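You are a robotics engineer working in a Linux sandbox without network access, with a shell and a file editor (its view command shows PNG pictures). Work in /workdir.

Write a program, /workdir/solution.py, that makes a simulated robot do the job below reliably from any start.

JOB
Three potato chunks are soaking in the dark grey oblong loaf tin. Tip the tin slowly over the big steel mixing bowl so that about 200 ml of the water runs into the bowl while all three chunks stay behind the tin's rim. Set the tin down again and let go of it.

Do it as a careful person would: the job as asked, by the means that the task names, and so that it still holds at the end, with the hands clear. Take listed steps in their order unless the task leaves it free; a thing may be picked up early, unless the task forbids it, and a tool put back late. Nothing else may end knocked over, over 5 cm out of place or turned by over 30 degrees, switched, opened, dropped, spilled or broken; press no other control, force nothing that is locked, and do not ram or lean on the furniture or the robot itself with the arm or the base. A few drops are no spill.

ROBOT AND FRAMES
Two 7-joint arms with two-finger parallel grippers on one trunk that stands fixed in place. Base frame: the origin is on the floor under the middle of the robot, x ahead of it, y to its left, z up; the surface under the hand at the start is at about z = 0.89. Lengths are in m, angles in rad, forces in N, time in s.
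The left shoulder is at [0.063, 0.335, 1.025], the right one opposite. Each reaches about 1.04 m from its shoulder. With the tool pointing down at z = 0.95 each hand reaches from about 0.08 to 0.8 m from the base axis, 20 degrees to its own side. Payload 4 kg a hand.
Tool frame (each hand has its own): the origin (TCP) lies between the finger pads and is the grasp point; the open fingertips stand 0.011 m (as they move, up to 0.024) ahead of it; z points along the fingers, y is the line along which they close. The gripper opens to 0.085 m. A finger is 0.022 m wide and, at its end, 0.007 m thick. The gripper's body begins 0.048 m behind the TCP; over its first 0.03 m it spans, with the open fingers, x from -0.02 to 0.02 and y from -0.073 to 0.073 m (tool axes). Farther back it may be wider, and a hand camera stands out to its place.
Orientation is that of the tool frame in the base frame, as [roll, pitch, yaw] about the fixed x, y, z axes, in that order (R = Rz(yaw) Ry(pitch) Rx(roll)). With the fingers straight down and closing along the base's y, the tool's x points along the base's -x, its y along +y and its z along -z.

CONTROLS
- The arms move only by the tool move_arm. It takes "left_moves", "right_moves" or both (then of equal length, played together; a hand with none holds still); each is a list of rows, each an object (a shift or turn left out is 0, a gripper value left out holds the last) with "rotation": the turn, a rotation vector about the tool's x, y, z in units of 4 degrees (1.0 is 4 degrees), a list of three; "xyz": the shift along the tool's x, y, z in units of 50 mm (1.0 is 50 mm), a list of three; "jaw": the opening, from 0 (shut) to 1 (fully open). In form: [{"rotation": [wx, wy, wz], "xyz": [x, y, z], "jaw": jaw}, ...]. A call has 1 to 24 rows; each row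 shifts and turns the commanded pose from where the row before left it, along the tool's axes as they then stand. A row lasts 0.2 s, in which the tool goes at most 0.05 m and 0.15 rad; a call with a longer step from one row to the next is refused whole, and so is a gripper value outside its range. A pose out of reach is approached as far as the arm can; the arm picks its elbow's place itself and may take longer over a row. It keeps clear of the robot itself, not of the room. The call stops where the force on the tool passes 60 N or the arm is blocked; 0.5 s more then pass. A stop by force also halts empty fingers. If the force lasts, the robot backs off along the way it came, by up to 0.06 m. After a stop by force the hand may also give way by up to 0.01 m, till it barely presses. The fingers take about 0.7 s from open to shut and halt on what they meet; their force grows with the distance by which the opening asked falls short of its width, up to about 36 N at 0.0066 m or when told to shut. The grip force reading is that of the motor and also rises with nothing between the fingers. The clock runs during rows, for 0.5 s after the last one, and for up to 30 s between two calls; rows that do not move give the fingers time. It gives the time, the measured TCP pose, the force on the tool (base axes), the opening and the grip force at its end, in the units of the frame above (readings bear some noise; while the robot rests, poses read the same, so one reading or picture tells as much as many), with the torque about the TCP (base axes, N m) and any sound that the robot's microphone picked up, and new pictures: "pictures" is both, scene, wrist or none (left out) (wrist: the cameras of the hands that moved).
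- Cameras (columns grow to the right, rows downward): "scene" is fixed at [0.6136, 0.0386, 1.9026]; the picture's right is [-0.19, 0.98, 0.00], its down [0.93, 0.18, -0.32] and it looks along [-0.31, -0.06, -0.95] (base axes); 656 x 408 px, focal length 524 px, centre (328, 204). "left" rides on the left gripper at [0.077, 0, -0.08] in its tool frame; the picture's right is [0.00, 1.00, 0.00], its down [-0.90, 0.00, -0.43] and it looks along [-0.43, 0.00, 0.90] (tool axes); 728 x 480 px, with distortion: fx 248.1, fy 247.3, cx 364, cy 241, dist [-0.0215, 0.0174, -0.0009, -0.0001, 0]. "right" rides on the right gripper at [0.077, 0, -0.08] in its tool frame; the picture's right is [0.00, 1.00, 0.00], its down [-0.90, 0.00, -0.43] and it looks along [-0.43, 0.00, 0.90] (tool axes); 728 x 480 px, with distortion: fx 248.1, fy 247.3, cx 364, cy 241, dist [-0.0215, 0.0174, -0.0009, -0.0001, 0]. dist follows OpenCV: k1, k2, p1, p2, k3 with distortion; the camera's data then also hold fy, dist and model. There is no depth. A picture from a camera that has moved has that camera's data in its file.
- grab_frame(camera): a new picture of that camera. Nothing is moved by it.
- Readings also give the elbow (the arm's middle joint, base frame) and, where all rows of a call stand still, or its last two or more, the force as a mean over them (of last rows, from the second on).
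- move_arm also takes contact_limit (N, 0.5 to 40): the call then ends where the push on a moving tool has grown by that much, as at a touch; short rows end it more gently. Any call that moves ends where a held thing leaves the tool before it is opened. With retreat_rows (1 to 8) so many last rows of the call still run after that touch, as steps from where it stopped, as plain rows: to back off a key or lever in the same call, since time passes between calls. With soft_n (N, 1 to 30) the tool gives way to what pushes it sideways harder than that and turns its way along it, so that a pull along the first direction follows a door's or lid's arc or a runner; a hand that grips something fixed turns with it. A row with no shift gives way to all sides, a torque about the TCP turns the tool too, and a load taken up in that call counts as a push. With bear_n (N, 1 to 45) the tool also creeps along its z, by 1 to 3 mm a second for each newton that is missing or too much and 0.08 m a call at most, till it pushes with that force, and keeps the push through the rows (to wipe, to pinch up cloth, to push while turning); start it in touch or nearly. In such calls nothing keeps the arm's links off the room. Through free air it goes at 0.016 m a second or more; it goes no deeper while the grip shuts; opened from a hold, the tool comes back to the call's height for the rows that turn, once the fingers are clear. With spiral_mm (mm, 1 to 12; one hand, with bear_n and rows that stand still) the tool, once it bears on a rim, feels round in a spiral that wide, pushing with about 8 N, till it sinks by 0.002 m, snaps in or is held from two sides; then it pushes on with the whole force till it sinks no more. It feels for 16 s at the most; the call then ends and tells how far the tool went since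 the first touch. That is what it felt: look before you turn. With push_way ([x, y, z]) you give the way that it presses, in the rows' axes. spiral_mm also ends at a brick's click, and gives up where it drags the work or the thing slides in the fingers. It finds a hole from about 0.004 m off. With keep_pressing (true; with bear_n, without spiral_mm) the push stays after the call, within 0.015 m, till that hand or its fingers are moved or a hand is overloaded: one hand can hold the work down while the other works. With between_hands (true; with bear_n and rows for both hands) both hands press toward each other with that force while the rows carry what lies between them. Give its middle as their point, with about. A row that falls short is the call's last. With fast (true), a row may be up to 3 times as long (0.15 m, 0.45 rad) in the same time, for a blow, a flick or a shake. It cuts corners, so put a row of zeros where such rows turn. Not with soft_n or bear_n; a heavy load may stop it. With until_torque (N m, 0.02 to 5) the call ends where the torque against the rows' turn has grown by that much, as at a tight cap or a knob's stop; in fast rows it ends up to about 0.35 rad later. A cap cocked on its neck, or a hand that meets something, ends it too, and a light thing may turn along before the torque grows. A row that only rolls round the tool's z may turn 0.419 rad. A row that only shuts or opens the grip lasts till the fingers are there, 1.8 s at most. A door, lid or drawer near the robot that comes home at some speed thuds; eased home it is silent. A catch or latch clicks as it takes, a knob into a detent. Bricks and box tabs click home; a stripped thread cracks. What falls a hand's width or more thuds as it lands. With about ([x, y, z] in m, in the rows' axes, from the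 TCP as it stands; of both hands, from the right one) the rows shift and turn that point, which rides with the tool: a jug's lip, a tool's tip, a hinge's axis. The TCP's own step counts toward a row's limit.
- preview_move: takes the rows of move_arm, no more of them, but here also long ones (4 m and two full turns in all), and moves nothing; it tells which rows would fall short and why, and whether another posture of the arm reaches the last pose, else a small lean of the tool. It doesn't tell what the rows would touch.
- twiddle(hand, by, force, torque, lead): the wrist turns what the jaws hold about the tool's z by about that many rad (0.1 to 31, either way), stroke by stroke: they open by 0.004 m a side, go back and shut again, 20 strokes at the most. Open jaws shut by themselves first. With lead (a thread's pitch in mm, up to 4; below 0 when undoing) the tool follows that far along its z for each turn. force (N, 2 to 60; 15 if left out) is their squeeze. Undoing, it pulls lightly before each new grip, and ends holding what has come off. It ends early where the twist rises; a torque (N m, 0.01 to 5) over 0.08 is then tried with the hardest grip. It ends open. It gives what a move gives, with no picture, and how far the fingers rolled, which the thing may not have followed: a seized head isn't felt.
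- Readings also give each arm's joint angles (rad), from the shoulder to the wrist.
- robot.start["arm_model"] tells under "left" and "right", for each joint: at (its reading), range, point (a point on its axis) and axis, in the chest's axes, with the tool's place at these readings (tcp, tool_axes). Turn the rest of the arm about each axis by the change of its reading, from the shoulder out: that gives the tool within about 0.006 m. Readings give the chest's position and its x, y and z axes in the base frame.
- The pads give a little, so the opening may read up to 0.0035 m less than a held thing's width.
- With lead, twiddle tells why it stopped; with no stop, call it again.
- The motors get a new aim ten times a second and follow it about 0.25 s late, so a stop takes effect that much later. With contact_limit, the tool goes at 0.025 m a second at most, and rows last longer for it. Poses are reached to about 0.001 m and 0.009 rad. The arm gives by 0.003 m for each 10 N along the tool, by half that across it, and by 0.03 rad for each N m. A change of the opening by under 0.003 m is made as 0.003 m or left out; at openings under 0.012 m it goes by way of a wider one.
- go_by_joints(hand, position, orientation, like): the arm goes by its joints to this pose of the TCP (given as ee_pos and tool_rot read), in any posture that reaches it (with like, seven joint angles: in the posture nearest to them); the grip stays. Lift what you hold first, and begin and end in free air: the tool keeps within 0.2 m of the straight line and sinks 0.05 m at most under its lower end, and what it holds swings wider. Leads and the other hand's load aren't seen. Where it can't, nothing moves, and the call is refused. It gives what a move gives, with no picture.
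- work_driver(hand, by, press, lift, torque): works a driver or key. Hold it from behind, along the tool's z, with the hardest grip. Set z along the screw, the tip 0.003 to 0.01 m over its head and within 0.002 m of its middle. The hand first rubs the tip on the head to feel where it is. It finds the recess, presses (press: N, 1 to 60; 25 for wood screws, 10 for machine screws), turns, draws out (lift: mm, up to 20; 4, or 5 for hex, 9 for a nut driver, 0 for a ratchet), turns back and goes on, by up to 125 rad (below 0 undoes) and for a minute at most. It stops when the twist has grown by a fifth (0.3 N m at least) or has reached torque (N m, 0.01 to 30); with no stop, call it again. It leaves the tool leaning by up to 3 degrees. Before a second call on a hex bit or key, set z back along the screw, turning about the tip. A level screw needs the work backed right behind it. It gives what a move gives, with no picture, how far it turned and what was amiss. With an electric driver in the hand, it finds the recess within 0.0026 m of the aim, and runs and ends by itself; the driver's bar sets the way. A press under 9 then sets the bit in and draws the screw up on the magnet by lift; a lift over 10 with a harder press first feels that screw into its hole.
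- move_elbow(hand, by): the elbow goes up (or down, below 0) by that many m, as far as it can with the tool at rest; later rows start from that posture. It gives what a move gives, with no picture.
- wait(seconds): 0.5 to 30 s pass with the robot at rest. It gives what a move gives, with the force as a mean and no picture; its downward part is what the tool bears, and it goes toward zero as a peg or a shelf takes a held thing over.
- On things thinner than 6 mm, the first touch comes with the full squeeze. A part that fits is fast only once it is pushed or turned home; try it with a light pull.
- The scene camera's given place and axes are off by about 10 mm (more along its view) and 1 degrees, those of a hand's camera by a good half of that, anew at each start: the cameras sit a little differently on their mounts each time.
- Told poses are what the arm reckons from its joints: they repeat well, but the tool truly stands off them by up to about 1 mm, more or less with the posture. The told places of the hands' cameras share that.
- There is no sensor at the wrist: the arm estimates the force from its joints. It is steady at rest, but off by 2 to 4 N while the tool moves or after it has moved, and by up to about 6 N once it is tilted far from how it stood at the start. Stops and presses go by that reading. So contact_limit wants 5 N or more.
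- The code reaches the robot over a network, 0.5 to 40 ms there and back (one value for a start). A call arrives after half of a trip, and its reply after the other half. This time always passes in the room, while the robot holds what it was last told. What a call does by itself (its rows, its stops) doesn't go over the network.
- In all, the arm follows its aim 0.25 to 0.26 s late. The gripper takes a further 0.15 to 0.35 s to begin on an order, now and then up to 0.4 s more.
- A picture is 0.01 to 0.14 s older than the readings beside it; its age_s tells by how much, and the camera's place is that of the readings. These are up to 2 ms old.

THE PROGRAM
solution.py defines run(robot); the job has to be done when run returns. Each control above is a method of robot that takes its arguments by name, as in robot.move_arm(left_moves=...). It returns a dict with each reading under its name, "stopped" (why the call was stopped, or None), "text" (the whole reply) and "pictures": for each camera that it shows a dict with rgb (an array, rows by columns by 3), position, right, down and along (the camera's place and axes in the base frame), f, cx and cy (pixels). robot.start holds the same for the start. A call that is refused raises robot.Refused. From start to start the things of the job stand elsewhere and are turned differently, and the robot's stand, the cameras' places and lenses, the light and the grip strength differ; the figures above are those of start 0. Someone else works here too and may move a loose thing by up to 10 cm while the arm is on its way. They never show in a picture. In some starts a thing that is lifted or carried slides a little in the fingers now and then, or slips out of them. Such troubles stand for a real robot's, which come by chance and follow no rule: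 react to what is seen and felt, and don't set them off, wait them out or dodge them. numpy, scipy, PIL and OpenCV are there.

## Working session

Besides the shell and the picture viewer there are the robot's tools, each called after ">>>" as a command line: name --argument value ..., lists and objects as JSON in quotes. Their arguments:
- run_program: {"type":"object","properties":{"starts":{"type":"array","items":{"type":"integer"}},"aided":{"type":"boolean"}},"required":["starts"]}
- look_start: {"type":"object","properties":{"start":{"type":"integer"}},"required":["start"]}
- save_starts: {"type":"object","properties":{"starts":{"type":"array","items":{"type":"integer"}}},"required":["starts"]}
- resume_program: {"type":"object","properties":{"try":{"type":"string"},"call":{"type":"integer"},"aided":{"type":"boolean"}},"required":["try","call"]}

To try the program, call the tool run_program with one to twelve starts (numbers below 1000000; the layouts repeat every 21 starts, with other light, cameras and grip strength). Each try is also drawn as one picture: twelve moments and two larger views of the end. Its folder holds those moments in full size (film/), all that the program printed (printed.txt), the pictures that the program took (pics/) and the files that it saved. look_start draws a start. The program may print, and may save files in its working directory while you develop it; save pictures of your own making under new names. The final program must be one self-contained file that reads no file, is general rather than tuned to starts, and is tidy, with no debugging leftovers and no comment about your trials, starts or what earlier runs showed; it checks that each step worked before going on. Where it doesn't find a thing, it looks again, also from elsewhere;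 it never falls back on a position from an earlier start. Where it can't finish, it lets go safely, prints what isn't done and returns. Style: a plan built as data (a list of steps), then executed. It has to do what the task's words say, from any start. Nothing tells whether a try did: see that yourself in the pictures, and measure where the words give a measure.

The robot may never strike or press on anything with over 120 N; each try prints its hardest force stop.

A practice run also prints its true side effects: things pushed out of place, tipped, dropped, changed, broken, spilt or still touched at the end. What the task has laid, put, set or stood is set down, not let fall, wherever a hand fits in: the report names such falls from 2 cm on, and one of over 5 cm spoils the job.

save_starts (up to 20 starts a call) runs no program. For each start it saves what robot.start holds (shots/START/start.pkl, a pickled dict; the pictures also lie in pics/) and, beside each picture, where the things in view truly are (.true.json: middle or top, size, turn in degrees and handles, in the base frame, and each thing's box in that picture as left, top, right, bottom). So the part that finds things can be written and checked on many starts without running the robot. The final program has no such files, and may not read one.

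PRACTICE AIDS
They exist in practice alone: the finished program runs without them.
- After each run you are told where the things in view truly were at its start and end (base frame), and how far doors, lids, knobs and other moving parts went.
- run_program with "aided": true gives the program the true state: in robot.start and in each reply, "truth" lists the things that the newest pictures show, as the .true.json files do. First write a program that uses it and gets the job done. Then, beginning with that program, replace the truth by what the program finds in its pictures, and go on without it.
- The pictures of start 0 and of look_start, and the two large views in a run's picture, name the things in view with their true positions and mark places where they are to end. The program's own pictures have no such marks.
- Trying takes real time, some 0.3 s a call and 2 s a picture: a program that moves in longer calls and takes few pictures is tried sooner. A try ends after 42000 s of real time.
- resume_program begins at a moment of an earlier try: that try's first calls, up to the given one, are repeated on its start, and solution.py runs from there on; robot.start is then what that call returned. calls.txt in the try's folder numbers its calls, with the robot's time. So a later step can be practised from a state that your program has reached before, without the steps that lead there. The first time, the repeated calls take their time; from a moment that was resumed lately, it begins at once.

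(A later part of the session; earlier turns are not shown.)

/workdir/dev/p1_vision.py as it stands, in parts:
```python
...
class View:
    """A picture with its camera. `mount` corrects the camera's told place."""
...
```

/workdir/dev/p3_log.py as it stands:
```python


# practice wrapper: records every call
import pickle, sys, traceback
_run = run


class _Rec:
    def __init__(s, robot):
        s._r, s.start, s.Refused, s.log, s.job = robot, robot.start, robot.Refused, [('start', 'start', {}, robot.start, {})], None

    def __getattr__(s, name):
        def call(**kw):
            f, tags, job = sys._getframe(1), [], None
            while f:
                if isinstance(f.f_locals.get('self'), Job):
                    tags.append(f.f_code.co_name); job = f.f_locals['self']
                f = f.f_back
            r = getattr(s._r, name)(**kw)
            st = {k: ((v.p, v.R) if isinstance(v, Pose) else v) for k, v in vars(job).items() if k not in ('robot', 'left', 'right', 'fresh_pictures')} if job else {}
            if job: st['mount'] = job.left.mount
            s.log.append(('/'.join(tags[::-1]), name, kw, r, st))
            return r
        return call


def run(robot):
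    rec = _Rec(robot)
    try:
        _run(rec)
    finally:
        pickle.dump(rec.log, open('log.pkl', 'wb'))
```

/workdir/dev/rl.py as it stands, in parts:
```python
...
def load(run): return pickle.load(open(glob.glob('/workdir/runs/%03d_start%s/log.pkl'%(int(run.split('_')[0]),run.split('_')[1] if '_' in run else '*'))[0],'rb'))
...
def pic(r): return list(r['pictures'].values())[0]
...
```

View /workdir/dev/m.png

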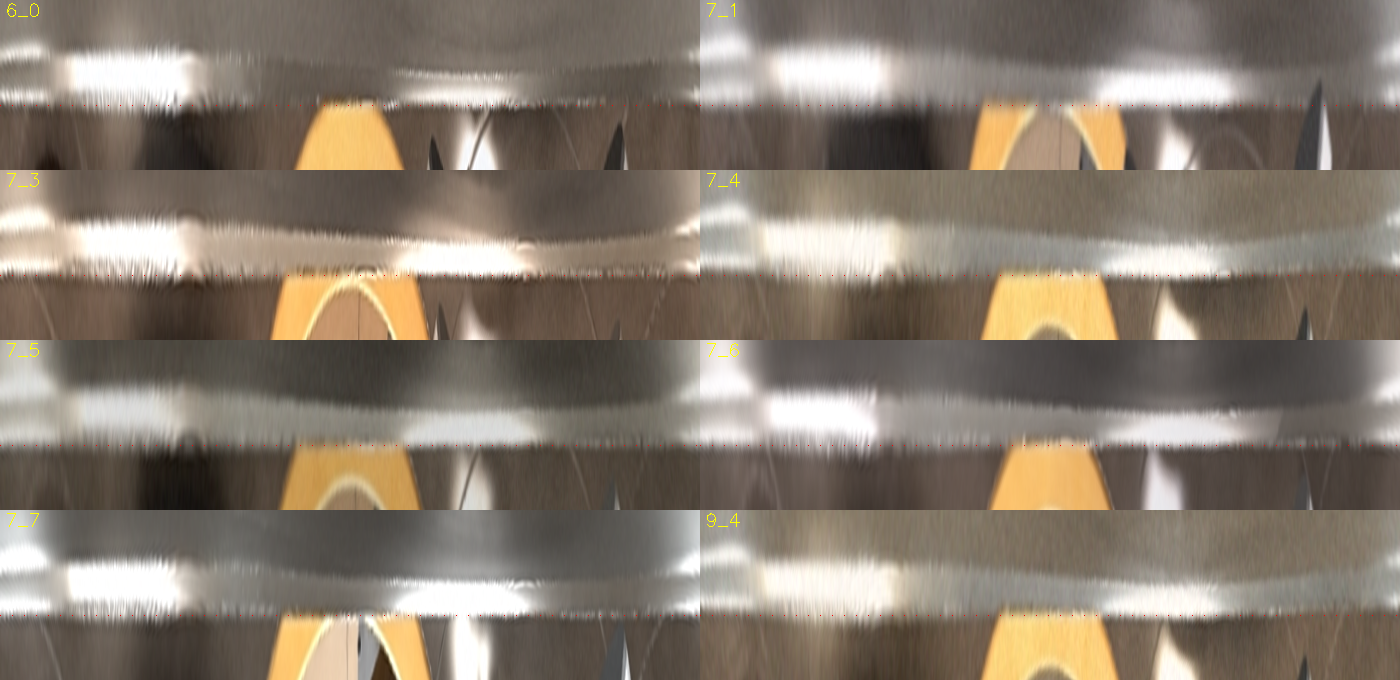

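```bash
cd /workdir && ls && ls dev && cat dev/build.sh && cat dev/p1_vision.py
```

```text
dev
pics
runs
shots
solution.py
start0
br.py
build.sh
e1.py
e2.py
e3.py
e4.py
e5.py
final.py
g1.py
g2.py
g3.py
g4.py
g5.py
g6.py
gv.py
held.py
ih.py
l1.png
lib.py
m.png
m2.png
ml.py
mont.py
p1_vision.py
p2_job.py
p3_log.py
r1.png
rl.py
rv.py
s1.png
s2.png
sheet.py
t1.py
t2.py
t3.py
t4.py
t5.py
t6.py
t7.py
vis.py
x3.pkl
z.png
zoom.py
#!/bin/bash
cd /workdir; cat dev/p1_vision.py dev/p2_job.py > dev/final.py
if [ "$1" = log ]; then cat dev/final.py dev/p3_log.py > solution.py; else cp dev/final.py solution.py; fi
python -c "import sys;sys.path.insert(0,'/workdir');import solution"
"""Pour about 200 ml of water from the loaf tin into the mixing bowl and keep the chunks in the tin."""

from dataclasses import dataclass

import cv2
import numpy as np
from scipy.ndimage import gaussian_filter, gaussian_filter1d, map_coordinates
from scipy.optimize import brentq, least_squares
from scipy.spatial.transform import Rotation

COUNTER_Z = 0.89
UP = np.array([0.0, 0.0, 1.0])

# The tin, in its own frame: origin under its middle, x along its length. Half sizes in m.
TIN_HEIGHT = 0.070
RIM_OUTER = (0.125, 0.065)
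RIM_INNER = (0.117, 0.057)
FLOOR_HALF = (0.0965, 0.0466)
FLOOR_Z = 0.002

BOWL_HEIGHT = 0.124
BOWL_RADIUS = 0.129


# ---------------------------------------------------------------- poses

def turn(axis, degrees):
    return Rotation.from_rotvec(np.radians(degrees) * np.asarray(axis, float)).as_matrix()


def unit(v):
    return v / np.linalg.norm(v, axis=-1, keepdims=True)


@dataclass
class Pose:
    p: np.ndarray
    R: np.ndarray

    def __call__(self, points):
        return np.asarray(points) @ self.R.T + self.p

    def __mul__(self, other):
        return Pose(self(other.p), self.R @ other.R)

    def inverse(self):
        return Pose(-self.R.T @ self.p, self.R.T)

    def shifted(self, by):
        return Pose(self.p + by, self.R)

    def nudged(self, six):
        """This pose after a shift and a turn along its own axes."""
        return self * Pose(np.asarray(six[:3]), Rotation.from_rotvec(six[3:]).as_matrix())

    def gap(self, other):
        """Distance (m) and angle (degrees) to another pose."""
        angle = Rotation.from_matrix(self.R.T @ other.R).magnitude()
        return np.linalg.norm(other.p - self.p), np.degrees(angle)

    def towards(self, other, share):
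        spin = Rotation.from_matrix(self.R.T @ other.R).as_rotvec()
        return Pose(self.p + share * (other.p - self.p), self.R @ Rotation.from_rotvec(share * spin).as_matrix())

    @property
    def yaw(self):
        return np.degrees(np.arctan2(self.R[1, 0], self.R[0, 0]))

    @property
    def tilt(self):
        return np.degrees(np.arccos(np.clip(self.R[2, 2], -1, 1)))


def on_counter(x, y, yaw=0.0):
    return Pose(np.array([x, y, COUNTER_Z]), turn(UP, yaw))


# ---------------------------------------------------------------- pictures

class View:
    """A picture with its camera. `mount` corrects the camera's told place."""

    def __init__(self, picture, mount=np.zeros(6)):
        self.picture = picture
        self.rgb = np.ascontiguousarray(picture["rgb"])
        grey = self.rgb.astype(np.float32).mean(axis=2)
        self.grey = gaussian_filter(grey, 0.7)
        u, _, vt = np.linalg.svd(np.column_stack([picture[k] for k in ("right", "down", "along")]))
        self.told = Pose(np.asarray(picture["position"], float), u @ vt)
        self.camera = self.told.nudged(mount)

    def project(self, points):
        c = (points - self.camera.p) @ self.camera.R
        depth = np.maximum(c[..., 2], 1e-3)
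        x, y = np.clip(c[..., 0] / depth, -3, 3), np.clip(c[..., 1] / depth, -3, 3)
        pic = self.picture
        if pic.get("dist") is not None:
            k1, k2, p1, p2, k3 = pic["dist"]
            r2 = x * x + y * y
            gain = 1 + r2 * (k1 + r2 * (k2 + r2 * k3))
            x, y = (x * gain + 2 * p1 * x * y + p2 * (r2 + 2 * x * x),
                    y * gain + p1 * (r2 + 2 * y * y) + 2 * p2 * x * y)
        return np.stack([pic["cx"] + pic["f"] * x, pic["cy"] + pic.get("fy", pic["f"]) * y], axis=-1)

    def shows(self, pixels, margin=3):
        height, width = self.grey.shape
        return np.all((pixels > margin) & (pixels < np.array([width, height]) - 1 - margin), axis=-1)

    def sample(self, pixels, image=None, order=1):
        image = self.grey if image is None else image
        return map_coordinates(image, [pixels[..., 1], pixels[..., 0]], order=order, mode="nearest")

    def warp(self, points):
        """The colours seen at a grid of points, and which of these lie in the picture."""
        pixels = self.project(points).astype(np.float32)
        return cv2.remap(self.rgb, pixels[..., 0], pixels[..., 1], cv2.INTER_LINEAR), self.shows(pixels)

    def edges(self, points, tangents, reach):
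        """The strongest edge across an outline at each point: (found, pixel, direction across)."""
        pixels = self.project(points)
        ahead = self.project(points + 1e-3 * tangents) - pixels
        across = unit(np.column_stack([ahead[:, 1], -ahead[:, 0]]) + 1e-9)
        steps = np.arange(-reach, reach + 0.01, 0.25)
        along = unit(ahead + 1e-9)
        line = pixels[:, None] + steps[None, :, None] * across[:, None]
        profile = sum(self.sample(line + k * along[:, None]) for k in (-1.5, 0, 1.5)) / 3
        slope = np.abs(gaussian_filter1d(profile, 2.0, axis=1, order=1, mode="nearest")) / 0.25
        best = np.clip(slope.argmax(axis=1), 1, len(steps) - 2)
        left, peak, right = (slope[np.arange(len(best)), best + k] for k in (-1, 0, 1))
        found = (np.abs(steps[best]) < reach - 0.6) & (peak > 1.5) & self.shows(pixels, reach + 2)
        offset = steps[best] + 0.125 * (right - left) / np.maximum(2 * peak - left - right, 1e-6)
        return found, pixels + np.where(found, offset, 0)[:, None] * across, across


def plane_grid(xs, ys, z):
    return np.stack(np.broadcast_arrays(xs[:, None], ys[None, :], z), axis=-1)


def rectangle(half, corner, z, spacing=0.004):
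    """Points on the straight parts of a rounded rectangle, with their directions and side numbers."""
    points, tangents, sides = [], [], []
    for side, (axis, sign) in enumerate([(1, 1), (1, -1), (0, 1), (0, -1)]):
        extent = half[1 - axis] - corner
        run = np.linspace(-extent, extent, int(2 * extent / spacing) + 1)
        p = np.full((len(run), 3), float(z))
        p[:, axis], p[:, 1 - axis] = sign * half[axis], run
        points.append(p)
        tangents.append(np.tile(np.eye(3)[1 - axis], (len(run), 1)))
        sides.append(np.full(len(run), side))
    return np.vstack(points), np.vstack(tangents), np.concatenate(sides)


def circle(radius, z, count=120):
    angle = np.linspace(0, 2 * np.pi, count, endpoint=False)
    points = np.column_stack([radius * np.cos(angle), radius * np.sin(angle), np.full(count, z)])
    return points, np.column_stack([-np.sin(angle), np.cos(angle), np.zeros(count)]), np.arange(count) * 4 // count


def joined(*outlines):
    return tuple(np.concatenate(parts) for parts in zip(*outlines))


TIN_RIM = joined(rectangle(RIM_INNER, 0.012, TIN_HEIGHT), rectangle(RIM_OUTER, 0.018, TIN_HEIGHT - 0.001))
BOWL_RIM = circle(BOWL_RADIUS, BOWL_HEIGHT)


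def fit_outline(view, outline, place, spread, reaches):
    """Fit an outline to the edges in a view.

    `place(x)` gives the thing's pose for the unknowns x, which are expected within `spread` of zero.
    Returns x and which of the outline's points then lie on an edge.
    """
    points, tangents, _ = outline
    x = np.zeros(len(spread))
    for reach in reaches:
        pose = place(x)
        found, pixels, across = view.edges(pose(points), tangents @ pose.R.T, reach)

        def misses(x):
            return ((view.project(place(x)(points)) - pixels) * across).sum(axis=1)

        def cost(x):
            miss = misses(x)[found] / max(0.4, reach / 5)
            return np.concatenate([np.sign(miss) * np.sqrt(np.log1p(miss ** 2)), x / spread])

        x = least_squares(cost, x, x_scale=spread, max_nfev=25).x
    return x, found & (np.abs(misses(x)) < 0.45 * reach)


# ---------------------------------------------------------------- finding the tin and the bowl

GRID = 0.002
GRID_X = np.arange(0.15, 0.90, GRID)
GRID_Y = np.arange(-0.55, 0.55, GRID)
DEPTH_DOUBT = 0.036


def seeming_levels(view, z):
    """The heights at which a level z may seem to lie, as a camera's told place is unsure along its view."""
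    step = 0.025 * (view.camera.p[2] - z)
    count = int(np.ceil(DEPTH_DOUBT / step))
    return z + step * np.arange(-count, count + 1)


def edge_map(view, z):
    """The picture laid on the level z: its gradients (each shorter than 1), its greyness and its first cell's place."""
    colours, visible = view.warp(plane_grid(GRID_X, GRID_Y, z))
    column, row, width, height = cv2.boundingRect(visible.astype(np.uint8)) if visible.any() else (0, 0, 9, 9)
    part = np.s_[row:row + height, column:column + width]
    logs = np.log(colours[part].astype(np.float32) + 15)
    gradient = np.stack([gaussian_filter(logs.mean(axis=2), 1.0, order=order) for order in ((1, 0), (0, 1))], axis=-1)
    gradient *= (visible[part] / (np.linalg.norm(gradient, axis=-1) + 0.03))[..., None]
    tint = cv2.dilate(cv2.blur(np.ptp(logs, axis=2), (3, 3)), np.ones((5, 5), np.uint8))
    return gradient, np.clip((0.7 - tint) / 0.3, 0, 1), np.array([GRID_X[row], GRID_Y[column]])


def chunk_mask(colours):
    r, g, b = np.moveaxis(colours.astype(np.float32), -1, 0)
    return (g > 0.76 * r) & (g < 1.1 * r) & (b < 0.72 * g) & (g > 70)


def chunk_area(view, tin):
    """The area (m^2) of potato colour seen inside the tin."""
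    step = 0.001
    floor = plane_grid(np.arange(-0.112, 0.112, step), np.arange(-0.052, 0.052, step), 0.025)
    colours, visible = view.warp(tin(floor))
    grey = np.median(colours.reshape(-1, 3), axis=0) + 1.0
    return np.count_nonzero(chunk_mask(colours * (grey.mean() / grey)) & visible) * step ** 2


def search_tin(view, z):
    """Rough poses, with scores, at which four grey rim edges show on the level z."""
    gradient, greyness, origin = edge_map(view, z)
    gradient *= greyness[..., None]
    size = max(gradient.shape)
    middle = (np.array(gradient.shape[1::-1]) - 1) / 2
    guesses = []
    for yaw in np.arange(-90, 90, 3):
        c, s = np.cos(np.radians(yaw)), np.sin(np.radians(yaw))
        back = np.array([[c, s], [-s, c]])
        back = np.column_stack([back, middle - back @ [size / 2, size / 2]])
        turned = cv2.warpAffine(gradient, back, (size, size), flags=cv2.INTER_LINEAR | cv2.WARP_INVERSE_MAP)
        score = 1.0
        for axis, (u, v) in enumerate([(c, s), (-s, c)]):
            length = int(2 * (RIM_INNER[1 - axis] - 0.012) / GRID) | 1
            box, slack = ((length, 1), (3, 1)) if axis == 0 else ((1, length), (1, 3))
            across = cv2.addWeighted(turned[..., 0], u, turned[..., 1], v, 0)
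            lines = cv2.dilate(np.abs(cv2.blur(across, box)), np.ones(slack, np.uint8))
            for sign in (1, -1):
                inner, outer = (np.roll(lines, sign * round(half[axis] / GRID), axis) for half in (RIM_INNER, RIM_OUTER))
                score = score * (inner + outer + 2 * np.minimum(inner, outer))
        row, column = np.unravel_index(score.argmax(), score.shape)
        place = origin + GRID * (back @ [column, row, 1])[::-1]
        guesses.append((score[row, column], Pose(np.append(place, z - TIN_HEIGHT), turn(UP, yaw))))
    return guesses


def fit_tin(view, guess):
    """The tin's pose near a guess, and the share of the rim that then lies on edges."""
    spread = np.array([0.006, 0.006, 0.006, 0.012, 0.012, 0.04])
    x, hits = fit_outline(view, TIN_RIM, guess.nudged, spread, (3.5, 2.5, 2))
    sides = [hits[TIN_RIM[2] == side].mean() for side in range(4)]
    return guess.nudged(x), 0.75 * np.mean(sides) + 0.25 * min(sides)


def find_tin(view):
    """The tin's pose as this view shows it, or None. It is the rim that has potato inside."""
    guesses = [guess for z in seeming_levels(view, COUNTER_Z + TIN_HEIGHT) for guess in search_tin(view, z)]
    best, best_share = None, 0.55
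    for _, guess in sorted(guesses, key=lambda guess: -guess[0])[:12]:
        if 0.0012 < chunk_area(view, guess) < 0.008:
            tin, share = fit_tin(view, guess)
            if share > best_share:
                best, best_share = tin, share
            if best_share > 0.9:
                break
    return best


def find_bowl(view):
    """The bowl's pose as this view shows it, or None. It is the only circle of that size."""
    gradient, _, origin = edge_map(view, COUNTER_Z + BOWL_HEIGHT)
    gx, gy = gradient[..., 0], gradient[..., 1]
    span = np.arange(-70, 71) * GRID
    radius, angle = np.hypot(span[:, None], span[None, :]), np.arctan2(span[None, :], span[:, None])
    ring = np.exp(-0.5 * ((radius - BOWL_RADIUS + 0.003) / 0.004) ** 2)
    ring /= ring.sum()
    score = sum(cv2.filter2D(channel, -1, np.float32(ring * weight), borderType=cv2.BORDER_CONSTANT)
                for channel, weight in ((gx * gx - gy * gy, np.cos(2 * angle)), (2 * gx * gy, np.sin(2 * angle))))
    i, j = np.unravel_index(score.argmax(), score.shape)
    return refine_bowl(view, on_counter(*(origin + GRID * np.array([i, j])))) if score[i, j] > 0.18 else None


def refine_bowl(view, guess):
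    """The bowl's pose near a guess, or None. The rim's outer edge is the largest circle that fits."""
    sight = view.camera.p - guess([0, 0, BOWL_HEIGHT])
    spread = np.array([0.004, 0.004, 0.004])
    fits = []
    for nearer in np.arange(-0.06, 0.061, 0.02):
        start = guess.shifted(nearer * sight)
        x, hits = fit_outline(view, BOWL_RIM, start.shifted, spread, (3.5, 2))
        fits.append((hits.mean(), start.shifted(x)))
    most = max(share for share, _ in fits)
    if most < 0.35:
        return None
    return max((pose for share, pose in fits if share > 0.8 * most), key=lambda pose: pose.p[2])


def calibrate(views, sightings):
    """The camera's mount and the tin's place that make sightings from several sides agree."""
    corners = np.array([[x * RIM_INNER[0], y * RIM_INNER[1], TIN_HEIGHT] for x in (1, -1) for y in (1, -1)])

    def cost(x):
        misses = [(view.told.nudged(x[:6]) * view.camera.inverse() * seen)(corners) - on_counter(*x[6:])(corners)
                  for view, seen in zip(views, sightings)]
        return np.concatenate([np.ravel(misses) / 0.001, x[:3] / 0.005, x[3:6] / 0.01])

    fit = least_squares(cost, [0] * 6 + [*sightings[-1].p[:2], sightings[-1].yaw])
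    return (fit.x[:6], on_counter(*fit.x[6:])) if np.abs(fit.fun).max() < 5 else None


def rim_line(y, z):
    x = np.arange(-0.105, 0.105, 0.002)
    return np.column_stack([x, 0 * x + y, 0 * x + z]), np.tile([1.0, 0, 0], (len(x), 1)), np.full(len(x), y < 0)


# The edges of the two long sides of the rolled rim, as the gripping hand's camera sees them.
CLOSE_RIM = joined(rim_line(0.065, 0.0675), rim_line(0.057, 0.0675), rim_line(-0.057, 0.0665), rim_line(-0.0626, 0.0700))


def fit_close_rim(view, tool, tin):
    """The pose of the tin whose wall is between the fingers, or None. It may have slid or swung there."""
    u, v = view.project(tin(CLOSE_RIM[0])).T
    beside_fingers = v < 270 + 0.6 * np.maximum(0, np.abs(u - view.picture["cx"]) - 130)
    outline = tuple(part[beside_fingers & view.shows(np.column_stack([u, v]), 8)] for part in CLOSE_RIM)
    grasp = tool.inverse() * tin
    spread = np.array([0.001, 0.003, 0.006, 0.05, 0.08, 0.02])
    x, hits = fit_outline(view, outline, lambda x: tool.nudged(x) * grasp, spread, (10, 6, 3, 2))
    shares = [hits[outline[2] == side].mean() for side in (False, True)]
    return tool.nudged(x) * grasp if min(shares) > 0.3 else None


# ---------------------------------------------------------------- measuring the water

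def cavity_half(z):
    """Half length and half width of the tin's inside at the height z."""
    share = np.asarray(z) / TIN_HEIGHT
    return [floor + (rim - floor) * share for floor, rim in zip(FLOOR_HALF, RIM_INNER)]


def cavity_cells(size=0.002):
    axes = [np.arange(-half + size / 2, half, size) for half in RIM_INNER]
    x, y, z = np.meshgrid(*axes, np.arange(FLOOR_Z + size / 2, TIN_HEIGHT, size), indexing="ij")
    a, b = cavity_half(z)
    weight = np.clip((a - np.abs(x)) / size + 0.5, 0, 1) * np.clip((b - np.abs(y)) / size + 0.5, 0, 1)
    inside = weight > 0
    return np.column_stack([x[inside], y[inside], z[inside]]), weight[inside] * size ** 3 * 1e6, size


CELLS, CELL_ML, CELL_SIZE = cavity_cells()
LIP = np.array([-RIM_INNER[0] + 0.002, -RIM_INNER[1] + 0.004, TIN_HEIGHT])
LIP_HEAD = 0.001


def volume_below(up, level):
    """The ml of the tin's inside that lie under a plane."""
    return float(CELL_ML @ np.clip((level - CELLS @ up) / CELL_SIZE + 0.5, 0, 1))


def volume_kept(R):
    """The ml that the tin, turned by R, holds behind its lip."""
    return volume_below(R[2], LIP @ R[2] + LIP_HEAD)


def water_tone(view):
    """An image in which water stands out from grey metal: it is lighter and a little greener."""
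    r, g, b = np.moveaxis(np.log(view.rgb.astype(np.float32) + 10), -1, 0)
    return gaussian_filter((r + g + b) / 3, 0.6), gaussian_filter((g + b) / 2 - r, 0.8)


def water_level(view, tin):
    """The height of the water's edge on the walls of the standing tin, or None."""
    light, green = water_tone(view)
    heights = np.arange(0.006, 0.060, 0.0002)
    half = cavity_half(heights[:, None])
    steps, weights = [], []
    for axis, sign in ((0, 1), (0, -1), (1, 1), (1, -1)):
        run = np.linspace(-1, 1, 41) * (half[1 - axis] - 0.014)
        wall = np.empty(run.shape + (3,))
        wall[..., axis], wall[..., 1 - axis], wall[..., 2] = sign * half[axis], run, heights[:, None]
        pixels = view.project(tin(wall))
        pitch = np.linalg.norm(pixels[-1, 20] - pixels[0, 20]) / len(heights)
        tone = view.sample(pixels, light + green, order=3)
        steps.append(np.median(-gaussian_filter1d(tone, 0.5 / pitch, axis=0, order=1, mode="nearest"), axis=1) / pitch)
        weights.append(pitch ** 2)
    steps, weights = np.array(steps), np.array(weights)
    agreement = np.log(np.clip(steps, 0.004, 0.08)).mean(axis=0)
    best = agreement.argmax()
    if agreement[best] < np.log(0.015):
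        return None
    near = np.abs(heights - heights[best]) < 0.0025
    weights = weights * np.clip(steps[:, near].max(axis=1), 0.001, 0.04)
    return float(np.average(heights[near][steps[:, near].argmax(axis=1)], weights=weights))


POOL_STEP = 0.00025
POOL_RADII = np.arange(0.052, 0.100, POOL_STEP)
POOL_DEPTHS = 0.55 * (POOL_RADII - 0.048) + 10.5 * (POOL_RADII - 0.048) ** 2
POOL_ML = 1e6 * np.pi * np.cumsum(np.diff(POOL_DEPTHS, prepend=0) * POOL_RADII ** 2)


def pool_volume(view, bowl):
    """The ml in the bowl, from the circle at which the water's tint ends, or None if there is none."""
    angles = np.linspace(0, 2 * np.pi, 120, endpoint=False)
    outward = np.stack([np.cos(angles), np.sin(angles), 0 * angles], axis=-1)
    wall = POOL_RADII[:, None, None] * outward + (FLOOR_Z + POOL_DEPTHS)[:, None, None] * UP
    tint = view.sample(view.project(bowl(wall)), water_tone(view)[1])
    fading = -gaussian_filter1d(tint, 2.0, axis=0, order=1, mode="nearest") / POOL_STEP / 1000
    evidence = np.tanh(fading / 0.02)
    rows = np.arange(len(POOL_RADII))[:, None]
    best_score, best_row = 0.0, 0
    for dx in range(-14, 15):
        for dy in range(-14, 15):
            shifted = np.clip(rows + np.rint(outward @ [dx, dy, 0]).astype(int), 0, rows[-1])
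            scores = np.take_along_axis(evidence, shifted, axis=0).mean(axis=1) * (POOL_RADII > 0.058)
            if scores.max() > best_score:
                best_score, best_row = scores.max(), scores.argmax()
    return float(POOL_ML[best_row]) if best_score > 0.45 else None
```

```bash
cd /workdir && cat dev/p2_job.py && cat dev/p3_log.py && cat dev/rl.py && cat dev/t7.py && cat dev/gv.py
```

```text
# ---------------------------------------------------------------- moving

class Setback(Exception):
    """A step did not work. `resume` names the step to go on from; without one the job is given up."""

    def __init__(self, why, resume=None):
        super().__init__(why)
        self.resume = resume


FREE = (0.035, 7.0)      # the most that one row shifts (m) and turns (degrees)
LOADED = (0.018, 2.0)
MOST_ROWS = 24


class Arm:
    def __init__(self, robot, side):
        self.robot, self.side = robot, side
        self.mount = np.zeros(6)
        self.read(robot.start)
        self.lens = self.pose.inverse() * View(robot.start["pictures"][side]).told

    def read(self, reply):
        turned = Rotation.from_euler("xyz", reply[f"{self.side}_tool_rot"]).as_matrix()
        self.pose = Pose(np.asarray(reply[f"{self.side}_ee_pos"], float), turned)
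        self.width = reply[f"{self.side}_width"]
        return reply["stopped"] if "stopped" in reply else None

    def send(self, rows, **options):
        return self.read(self.robot.move_arm(**{f"{self.side}_moves": rows}, **options))

    def follow(self, path, pace, jaw=None, **options):
        """Go along path(0..1), starting and ending softly. Returns why it was stopped, or None."""
        samples = [self.pose] + [path(share) for share in np.linspace(0, 1, 13)[1:]]
        length = np.sum([a.gap(b) for a, b in zip(samples, samples[1:])], axis=0)
        needed = max(2, np.max(length / pace) * np.pi / 2)
        legs = int(np.ceil(needed / MOST_ROWS))
        count = int(np.ceil(needed / legs))
        for leg in range(legs):
            rows, last = [], self.pose
            for eased in (1 - np.cos(np.pi * np.arange(1, count + 1) / count)) / 2:
                pose = path((leg + eased) / legs)
                step, last = last.inverse() * pose, pose
                rows.append({"xyz": (step.p / 0.05).tolist(),
                             "rotation": (Rotation.from_matrix(step.R).as_rotvec(degrees=True) / 4).tolist()})
            if jaw is not None:
                rows[0]["jaw"] = jaw
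            stopped = self.send(rows, **options)
            if stopped:
                return stopped
        return None

    def move(self, target, pace=FREE, **options):
        start = self.pose
        return self.follow(lambda share: start.towards(target, share), pace, **options)

    def reach(self, target, **options):
        """Go to a pose through free air."""
        stopped = self.move(target, **options)
        if stopped or self.pose.gap(target)[0] > 0.03:
            raise Setback(f"the {self.side} hand did not get to its place ({stopped or 'out of reach'})", "find")

    def set_jaw(self, opening):
        self.send([{"jaw": opening}])

    def rest(self, seconds):
        self.read(self.robot.wait(seconds=seconds))

    def look(self, settle=0.8):
        if settle:
            self.rest(settle)
        return View(self.robot.grab_frame(camera=self.side)["pictures"][self.side], self.mount)

    def look_from(self, eye, at, top):
        """Take a picture from the point `eye`, with the direction `top` upward in it."""
        along = unit(at - eye)
        right = unit(np.cross(along, top))
        self.reach(Pose(eye, np.column_stack([right, np.cross(along, right), along])) * self.lens.inverse(), jaw=1.0)
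        return self.look()


# ---------------------------------------------------------------- the job

WANTED_ML = 200
FIRST_ML = 140
NEAR_ML = 10
SHORT_ML = 25

# The left hand pinches the tin's left wall, leaning so that the tin hangs level.
GRIP = Pose(np.array([-0.02, 0.054, 0.036]), turn([1, 0, 0], -13.5) @ np.diag([1.0, -1.0, -1.0]))
GRIP_JAW = 0.3
GRIP_WIDTHS = (0.003, 0.016)
STAND_OFF = 0.08
CARRY_Z = 1.06

# The tin pours over its near right corner and points away from the right hand's camera.
POUR_YAW = 25
POUR_AXIS = np.array([np.sin(np.radians(15)), -np.cos(np.radians(15)), 0])
LIP_PLACE = np.array([-0.005, -0.02, 0])
STEEPEST = 42
UNDERSIDE = np.vstack([rectangle(np.add(cavity_half(z), 0.005), 0, z, 0.01)[0] for z in (0, 0.02, 0.04)])


def tipped(degrees):
    return turn(UP, POUR_YAW) @ turn(POUR_AXIS, degrees)


def tilt_keeping(ml):
    """The tilt at which the tin holds that much."""
    if ml <= volume_kept(tipped(STEEPEST)):
        return STEEPEST
    return brentq(lambda degrees: volume_kept(tipped(degrees)) - ml, 0, STEEPEST, xtol=0.01)


def pouring_pose(bowl, degrees):
    """The tipped tin with its lip over the bowl, as low as its underside clears the rim and the counter's things."""
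    R = tipped(degrees)
    points = (UNDERSIDE - LIP) @ R.T + LIP_PLACE
    rim = COUNTER_Z + BOWL_HEIGHT
    lowest = np.interp(np.hypot(points[:, 0], points[:, 1]), [0.09, 0.105, 0.16, 0.22],
                       [rim - 0.03, rim + 0.018, rim + 0.018, CARRY_Z])
    lip = np.append((bowl.p + LIP_PLACE)[:2], np.max(lowest - points[:, 2]))
    return Pose(lip - R @ LIP, R)


class Job:
    def __init__(self, robot):
        self.robot = robot
        self.left, self.right = Arm(robot, "left"), Arm(robot, "right")
        self.fresh_pictures = robot.start["pictures"]
        self.tin = self.bowl = self.home = None
        self.grasp = self.sight_bias = None
        self.tilt = 0.0
        self.water = None
        self.poured = 0.0
        self.surplus = 0.0
        self.chunks = None

    # -- looking

    def survey_views(self):
        pictures, self.fresh_pictures = self.fresh_pictures, {}
        for camera in ("left", "right", "scene"):
            if camera in pictures:
                yield View(pictures[camera])
        for x, y in ((0.45, 0.15), (0.42, 0.3), (0.6, 0.2)):
            self.left.reach(self.left.pose.shifted(UP * max(0, 1.15 - self.left.pose.p[2])))
            yield self.left.look_from(np.array([x, y, 1.36]), np.array([x, y - 0.1, COUNTER_Z]), [0, -1, 0])
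            yield View(self.robot.grab_frame(camera="scene")["pictures"]["scene"])

    def find(self):
        tin = bowl = None
        for view in self.survey_views():
            tin, bowl = tin or find_tin(view), bowl or find_bowl(view)
            if tin and bowl:
                self.tin, self.bowl = on_counter(*tin.p[:2], tin.yaw), bowl
                return
        raise Setback("the bowl is not to be seen" if tin else "the tin is not to be seen standing")

    def watch(self):
        """Put the right hand's camera where it looks into the bowl."""
        for _ in range(4):
            foot = on_counter(*self.bowl.p[:2])
            bowl = find_bowl(self.right.look_from(foot([-0.04, -0.14, 0.39]), foot([0, 0, 0.04]), [0, 1, 0]))
            if bowl is None:
                break
            self.bowl = bowl
            if np.linalg.norm((bowl.p - foot.p)[:2]) < 0.03:
                return
        raise Setback("the bowl is not where it was", "find")

    def inspect_tin(self):
        """Look into the standing tin from two sides. Returns the ml in it and the area of its chunks."""
        for aside in (0, 0.02, -0.02, 0):
            views, sightings = [], []
            for top in (-self.tin.R[:, 1], self.tin.R[:, 0]):
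                views.append(self.left.look_from(self.tin([aside, aside, 0.255]), self.tin.p, top))
                sightings.append(find_tin(views[-1]))
                if sightings[-1] is None:
                    raise Setback("the tin is not where it was", "find")
            shift, self.tin = self.tin.gap(sightings[-1])[0], on_counter(*sightings[-1].p[:2], sightings[-1].yaw)
            agreed = calibrate(views, sightings)
            levels = [level for level in map(water_level, views, sightings) if level is not None]
            if agreed and shift < 0.04 and levels and np.ptp(levels) < 0.002:
                self.left.mount, self.tin = agreed
                return volume_below(UP, np.mean(levels)), max(map(chunk_area, views, sightings))
        raise Setback("the water in the tin cannot be measured")

    def gauge(self):
        in_tin, chunks = self.inspect_tin()
        self.water, self.chunks = in_tin + self.poured, self.chunks or chunks
        print(f"The tin holds {in_tin:.0f} ml.")

    def track_tin(self, settle=0.8):
        """Check that the tin is still held, and how it sits in the fingers."""
        view = self.left.look(settle)
        if self.left.width < GRIP_WIDTHS[0]:
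            self.lose_tin()
        self.tin = self.left.pose * self.grasp

    def lose_tin(self):
        self.withdraw()
        raise Setback("the tin slipped out of the fingers", "find")

    # -- handling

    def bring(self, path, pace=LOADED):
        """Take the held tin along path(0..1)."""
        hand = self.grasp.inverse()
        stopped = self.left.follow(lambda share: path(share) * hand, pace)
        self.tin = self.left.pose * self.grasp
        if self.left.width < GRIP_WIDTHS[0]:
            self.lose_tin()
        if stopped:
            raise Setback(f"the hand with the tin was stopped ({stopped})")

    def bring_to(self, target, pace=LOADED):
        start = self.tin
        self.bring(lambda share: start.towards(target, share), pace)

    def tip(self, degrees, rate):
        """Tip the tin about its lip, by at most `rate` degrees a second."""
        start, self.tilt = self.tilt, degrees
        self.bring(lambda share: pouring_pose(self.bowl, start + share * (degrees - start)), (0.01, rate / 5))

    def withdraw(self):
        self.grasp, self.tilt = None, 0.0
        self.left.set_jaw(GRIP_JAW)
        self.left.move(self.left.pose.nudged([0, 0, -STAND_OFF, 0, 0, 0]))

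    def grip(self):
        hand = self.tin * GRIP
        self.left.reach(hand.nudged([0, 0, -STAND_OFF, 0, 0, 0]), jaw=GRIP_JAW)
        seen, share = fit_tin(self.left.look(), self.tin)
        if share < 0.3 or seen.gap(self.tin)[0] > 0.008:
            raise Setback("the tin has been moved", "gauge")
        stopped = self.left.move(hand, (0.005, 1), contact_limit=10)
        seen = fit_close_rim(self.left.look(), self.left.pose, self.tin)
        if stopped:
            self.withdraw()
            raise Setback("the tin's wall is not between the fingers", "gauge")
        self.left.set_jaw(0.0)
        if not GRIP_WIDTHS[0] < self.left.width < GRIP_WIDTHS[1]:
            self.withdraw()
            raise Setback("the fingers did not shut on the tin's wall", "gauge")
        self.home, self.grasp = self.tin, self.left.pose.inverse() * self.tin
        self.track_tin()

    def lift(self):
        for height in (0.02, CARRY_Z - COUNTER_Z):
            self.bring_to(self.home.shifted(height * UP), (0.012, 1))
            self.track_tin()

    def bowl_stayed(self, view):
        bowl = find_bowl(view)
        if bowl is not None and bowl.gap(self.bowl)[0] < 0.012:
            return True
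        self.bowl = bowl or self.bowl
        return False

    def carry(self):
        for _ in range(4):
            if not self.bowl_stayed(self.right.look(0)):
                self.watch()
            over = pouring_pose(self.bowl, 0)
            self.bring_to(over)
            self.track_tin()
            if self.bowl_stayed(self.right.look(0)):
                return
        raise Setback("the bowl does not stay under the tin")

    def pour(self):
        self.tip(max(0, tilt_keeping(self.water - self.poured - self.surplus) - 3), 5)
        for _ in range(10):
            self.track_tin(0.5)
            missing = WANTED_ML - self.poured
            aim = max(FIRST_ML, self.poured + (0.75 * missing if missing > 30 else missing))
            self.tip(tilt_keeping(self.water - aim - self.surplus), 1.5)
            self.left.rest(7)
            by_tilt = self.water - volume_kept(self.tin.R)
            in_bowl = pool_volume(self.right.look(0), self.bowl)
            if in_bowl is None:
                self.poured = max(self.poured, by_tilt - self.surplus)
            else:
                self.poured, self.surplus = in_bowl, by_tilt - in_bowl
            print(f"At {self.tin.tilt:.1f} degrees: {self.poured:.0f} ml poured (by tilt {by_tilt:.0f}, in bowl {in_bowl}).")
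            if self.poured > WANTED_ML - NEAR_ML or self.tilt >= STEEPEST:
                return

    def level(self):
        self.tip(0, 6)
        self.left.rest(2)
        self.track_tin(0)

    def set_down(self):
        self.bring_to(self.home.shifted((CARRY_Z - COUNTER_Z) * UP))
        self.bring_to(self.home.shifted(0.02 * UP), (0.012, 1))
        self.track_tin()
        self.bring_to(self.home.shifted(0.008 * UP), (0.004, 1))
        self.left.move(self.home.shifted(-0.006 * UP) * self.grasp.inverse(), (0.002, 1), contact_limit=9)
        self.track_tin()
        if abs(self.tin.p[2] - COUNTER_Z) > 0.006:
            raise Setback("the tin did not come down on the counter")

    def let_go(self):
        self.withdraw()
        self.tin = self.home

    def confirm(self):
        in_tin, chunks = self.inspect_tin()
        view = self.right.look(0)
        print(f"The tin holds {in_tin:.0f} ml, less by {self.water - in_tin:.0f}; bowl {pool_volume(view, self.bowl)}; chunks {chunks / self.chunks:.2f}.")

    def give_up(self):
        if self.grasp is not None:
            if self.tilt:
                self.level()
            self.set_down()
            self.let_go()


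PLAN = [
    ("find", "find the tin and the bowl", Job.find),
    ("watch", "get a view into the bowl", Job.watch),
    ("gauge", "measure the water in the tin", Job.gauge),
    ("grip", "grip the tin's wall", Job.grip),
    ("lift", "lift the tin", Job.lift),
    ("carry", "carry the tin over the bowl", Job.carry),
    ("pour", f"pour {WANTED_ML} ml into the bowl", Job.pour),
    ("level", "tip the tin back", Job.level),
    ("set down", "set the tin down", Job.set_down),
    ("let go", "let go of the tin", Job.let_go),
    ("confirm", "confirm the amount and the chunks", Job.confirm),
]
MOST_SETBACKS = 6


def run(robot):
    job = Job(robot)
    names = [name for name, _, _ in PLAN]
    index = setbacks = 0
    while index < len(PLAN):
        name, _, step = PLAN[index]
        try:
            step(job)
            index += 1
        except (Setback, robot.Refused) as trouble:
            print(f"Step '{name}': {trouble}.")
            setbacks += 1
            resume = getattr(trouble, "resume", None)
            if resume is None or setbacks > MOST_SETBACKS:
                job.give_up()
                print("Not done: " + "; ".join(words for _, words, _ in PLAN[index:]) + ".")
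                return
            index = names.index(resume)
    print("Done.")


# practice wrapper: records every call
import pickle, sys, traceback
_run = run


class _Rec:
    def __init__(s, robot):
        s._r, s.start, s.Refused, s.log, s.job = robot, robot.start, robot.Refused, [('start', 'start', {}, robot.start, {})], None

    def __getattr__(s, name):
        def call(**kw):
            f, tags, job = sys._getframe(1), [], None
            while f:
                if isinstance(f.f_locals.get('self'), Job):
                    tags.append(f.f_code.co_name); job = f.f_locals['self']
                f = f.f_back
            r = getattr(s._r, name)(**kw)
            st = {k: ((v.p, v.R) if isinstance(v, Pose) else v) for k, v in vars(job).items() if k not in ('robot', 'left', 'right', 'fresh_pictures')} if job else {}
            if job: st['mount'] = job.left.mount
            s.log.append(('/'.join(tags[::-1]), name, kw, r, st))
            return r
        return call


def run(robot):
    rec = _Rec(robot)
    try:
        _run(rec)
    finally:
        pickle.dump(rec.log, open('log.pkl', 'wb'))
import sys,pickle,glob; sys.path.insert(0,'/workdir/dev')
from final import *
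np.set_printoptions(precision=1,suppress=True,linewidth=220)
def load(run): return pickle.load(open(glob.glob('/workdir/runs/%03d_start%s/log.pkl'%(int(run.split('_')[0]),run.split('_')[1] if '_' in run else '*'))[0],'rb'))
def tr(r,name='loaf tin'): return [t for t in r.get('truth') or [] if t['name']==name]
def pic(r): return list(r['pictures'].values())[0]
if __name__=='__main__':
    for i,(tag,name,kw,r,st) in enumerate(load(sys.argv[1])):
        s=f"{i:3d} {tag[-38:]:38s} {name[:4]}"
        if 'clock' in r: s+=f" t={r['clock']:.0f} L={np.array(r['left_ee_pos'])*1000} F={r['left_force']} w={r['left_width']*1000:.1f}"
        if name=='grab_frame':
            s+=' '+kw['camera']+str([(t['centre'],t['yaw'],t['tilt']) for t in tr(r)])
            if st.get('tin') is not None: t=Pose(*st['tin']);s+=f" est {t([0,0,.035])*1000} {t.yaw:.1f} {t.tilt:.1f}"
        if r.get('stopped'): s+=' STOP '+str(r['stopped'])
        s+=''.join(f' {k}={r[k]}' for k in r if 'sound' in k or 'hear' in k or 'reach' in k)
        print(s)
from gv import *
import time
for run in sys.argv[1:]:
    prev=None
    for i,tag,v in gauge_views(run)[:10]:
        t0=time.time();t=find_tin(v)
        if t is None: print(run,i,None);continue
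        z=water_level(v,t);cal=''
        if prev and i==prev[0]+3:
            c=calibrate([prev[1],v],[prev[2],t]);cal=c and f'mount {c[0][:3]*1000} {np.degrees(c[0][3:])} tin {c[1].p[:2]*1000} {c[1].yaw:.1f}'
        prev=(i,v,t)
        print(run,i,tag[:5],t.p*1000,f'tilt {t.tilt:.2f} share {fit_tin(v,t)[1]:.2f}',z and f'z {z*1000:.2f} {volume_below(UP,z):.0f}ml',f'{time.time()-t0:.1f}s',cal,flush=True)
from rl import *
import os
def gauge_views(run):
    L=load(run)
    return [(i,tag,View(pic(r))) for i,(tag,name,kw,r,st) in enumerate(L) if name=='grab_frame' and 'inspect' in tag]
if __name__=='__main__':
  ims=[]
  for a in sys.argv[1:]:
    run,i=a.split(':');v=View(pic(load(run)[int(i)][3]));t=find_tin(v);z=water_level(v,t)
    print(a,t.p*1000,round(t.tilt,2),round(fit_tin(v,t)[1],2),z)
    g=plane_grid(np.arange(.14,-.14,-.0004),np.arange(.08,-.08,-.0004),TIN_HEIGHT)
    px=v.project(t(g)).astype(np.float32);im=cv2.remap(v.rgb,px[...,0],px[...,1],cv2.INTER_CUBIC)[:,:,::-1]
    m=np.median(im[200:500,100:300]);im=np.clip((im-m)*1.8+120,0,255).astype(np.uint8).copy()
    def mark(P,col):
        c=t.inverse()(v.camera.p);Q=c+(P-c)*((TIN_HEIGHT-c[2])/(P[:,2]-c[2]))[:,None]
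        for q in Q[::5]: cv2.circle(im,(int((.08-q[1])/.0004),int((.14-q[0])/.0004)),1,col,-1)
    mark(TIN_RIM[0],(0,0,255))
    if z: mark(rectangle(cavity_half(z),.012,z)[0],(0,255,0))
    cv2.putText(im,a,(5,16),0,0.6,(0,255,255),1);ims.append(im)
  while len(ims)%4: ims.append(ims[0]*0)
  cv2.imwrite('m.png',np.vstack([np.hstack(ims[i:i+4]) for i in range(0,len(ims),4)]))
```

```bash
cd /workdir/dev && ls ../runs && nproc && cat t1.py && python - <<'E'
from gv import *
ims=[]
for a in ['7_1:9','7_3:65','7_5:69','9_4:69','7_7:6','7_7:9']:
    run,i=a.split(':');v=View(pic(load(run)[int(i)][3]));im=v.rgb[:,:,::-1].copy();cv2.putText(im,a,(5,16),0,0.6,(0,255,255),1);ims.append(im)
cv2.imwrite('m.png',np.vstack([np.hstack(ims[i:i+2]) for i in range(0,6,2)]))
E
```

```text
002_start2
003_start2
004_start2
005_start2
006_start0
007_start1
007_start3
007_start4
007_start5
007_start6
007_start7
008_start3
009_start4
2
import sys,pickle,json,time; sys.path.insert(0,'dev')
from p1_vision import *
np.set_printoptions(precision=0,suppress=True,linewidth=200)
for i in range(int(sys.argv[1]),14,2):
    s=pickle.load(open(f'shots/{i}/start.pkl','rb'));out=f'{i:2d}'
    T={t['name']:t for c in ['left','right','scene'] for t in json.load(open(f'shots/{i}/pics/000_{c}.true.json'))['things']}
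    for c in ['left','right','scene']:
        v=View(s['pictures'][c]);t0=time.time();t=find_tin(v);dt=time.time()-t0;b=find_bowl(v)
        e=None if t is None else (t([0,0,0.07])-T['loaf tin']['centre']-[0,0,0.035])*1000
        out+=f" | {c[0]} {e} {'' if t is None else (round(t.yaw,1),round(float(fit_tin(v,t)[1]),2))} B{b and ((b.p-T['steel mixing bowl']['centre'])[:2]*1000)} {dt:.1f}s"
    print(out.replace('np.float64',''))
```

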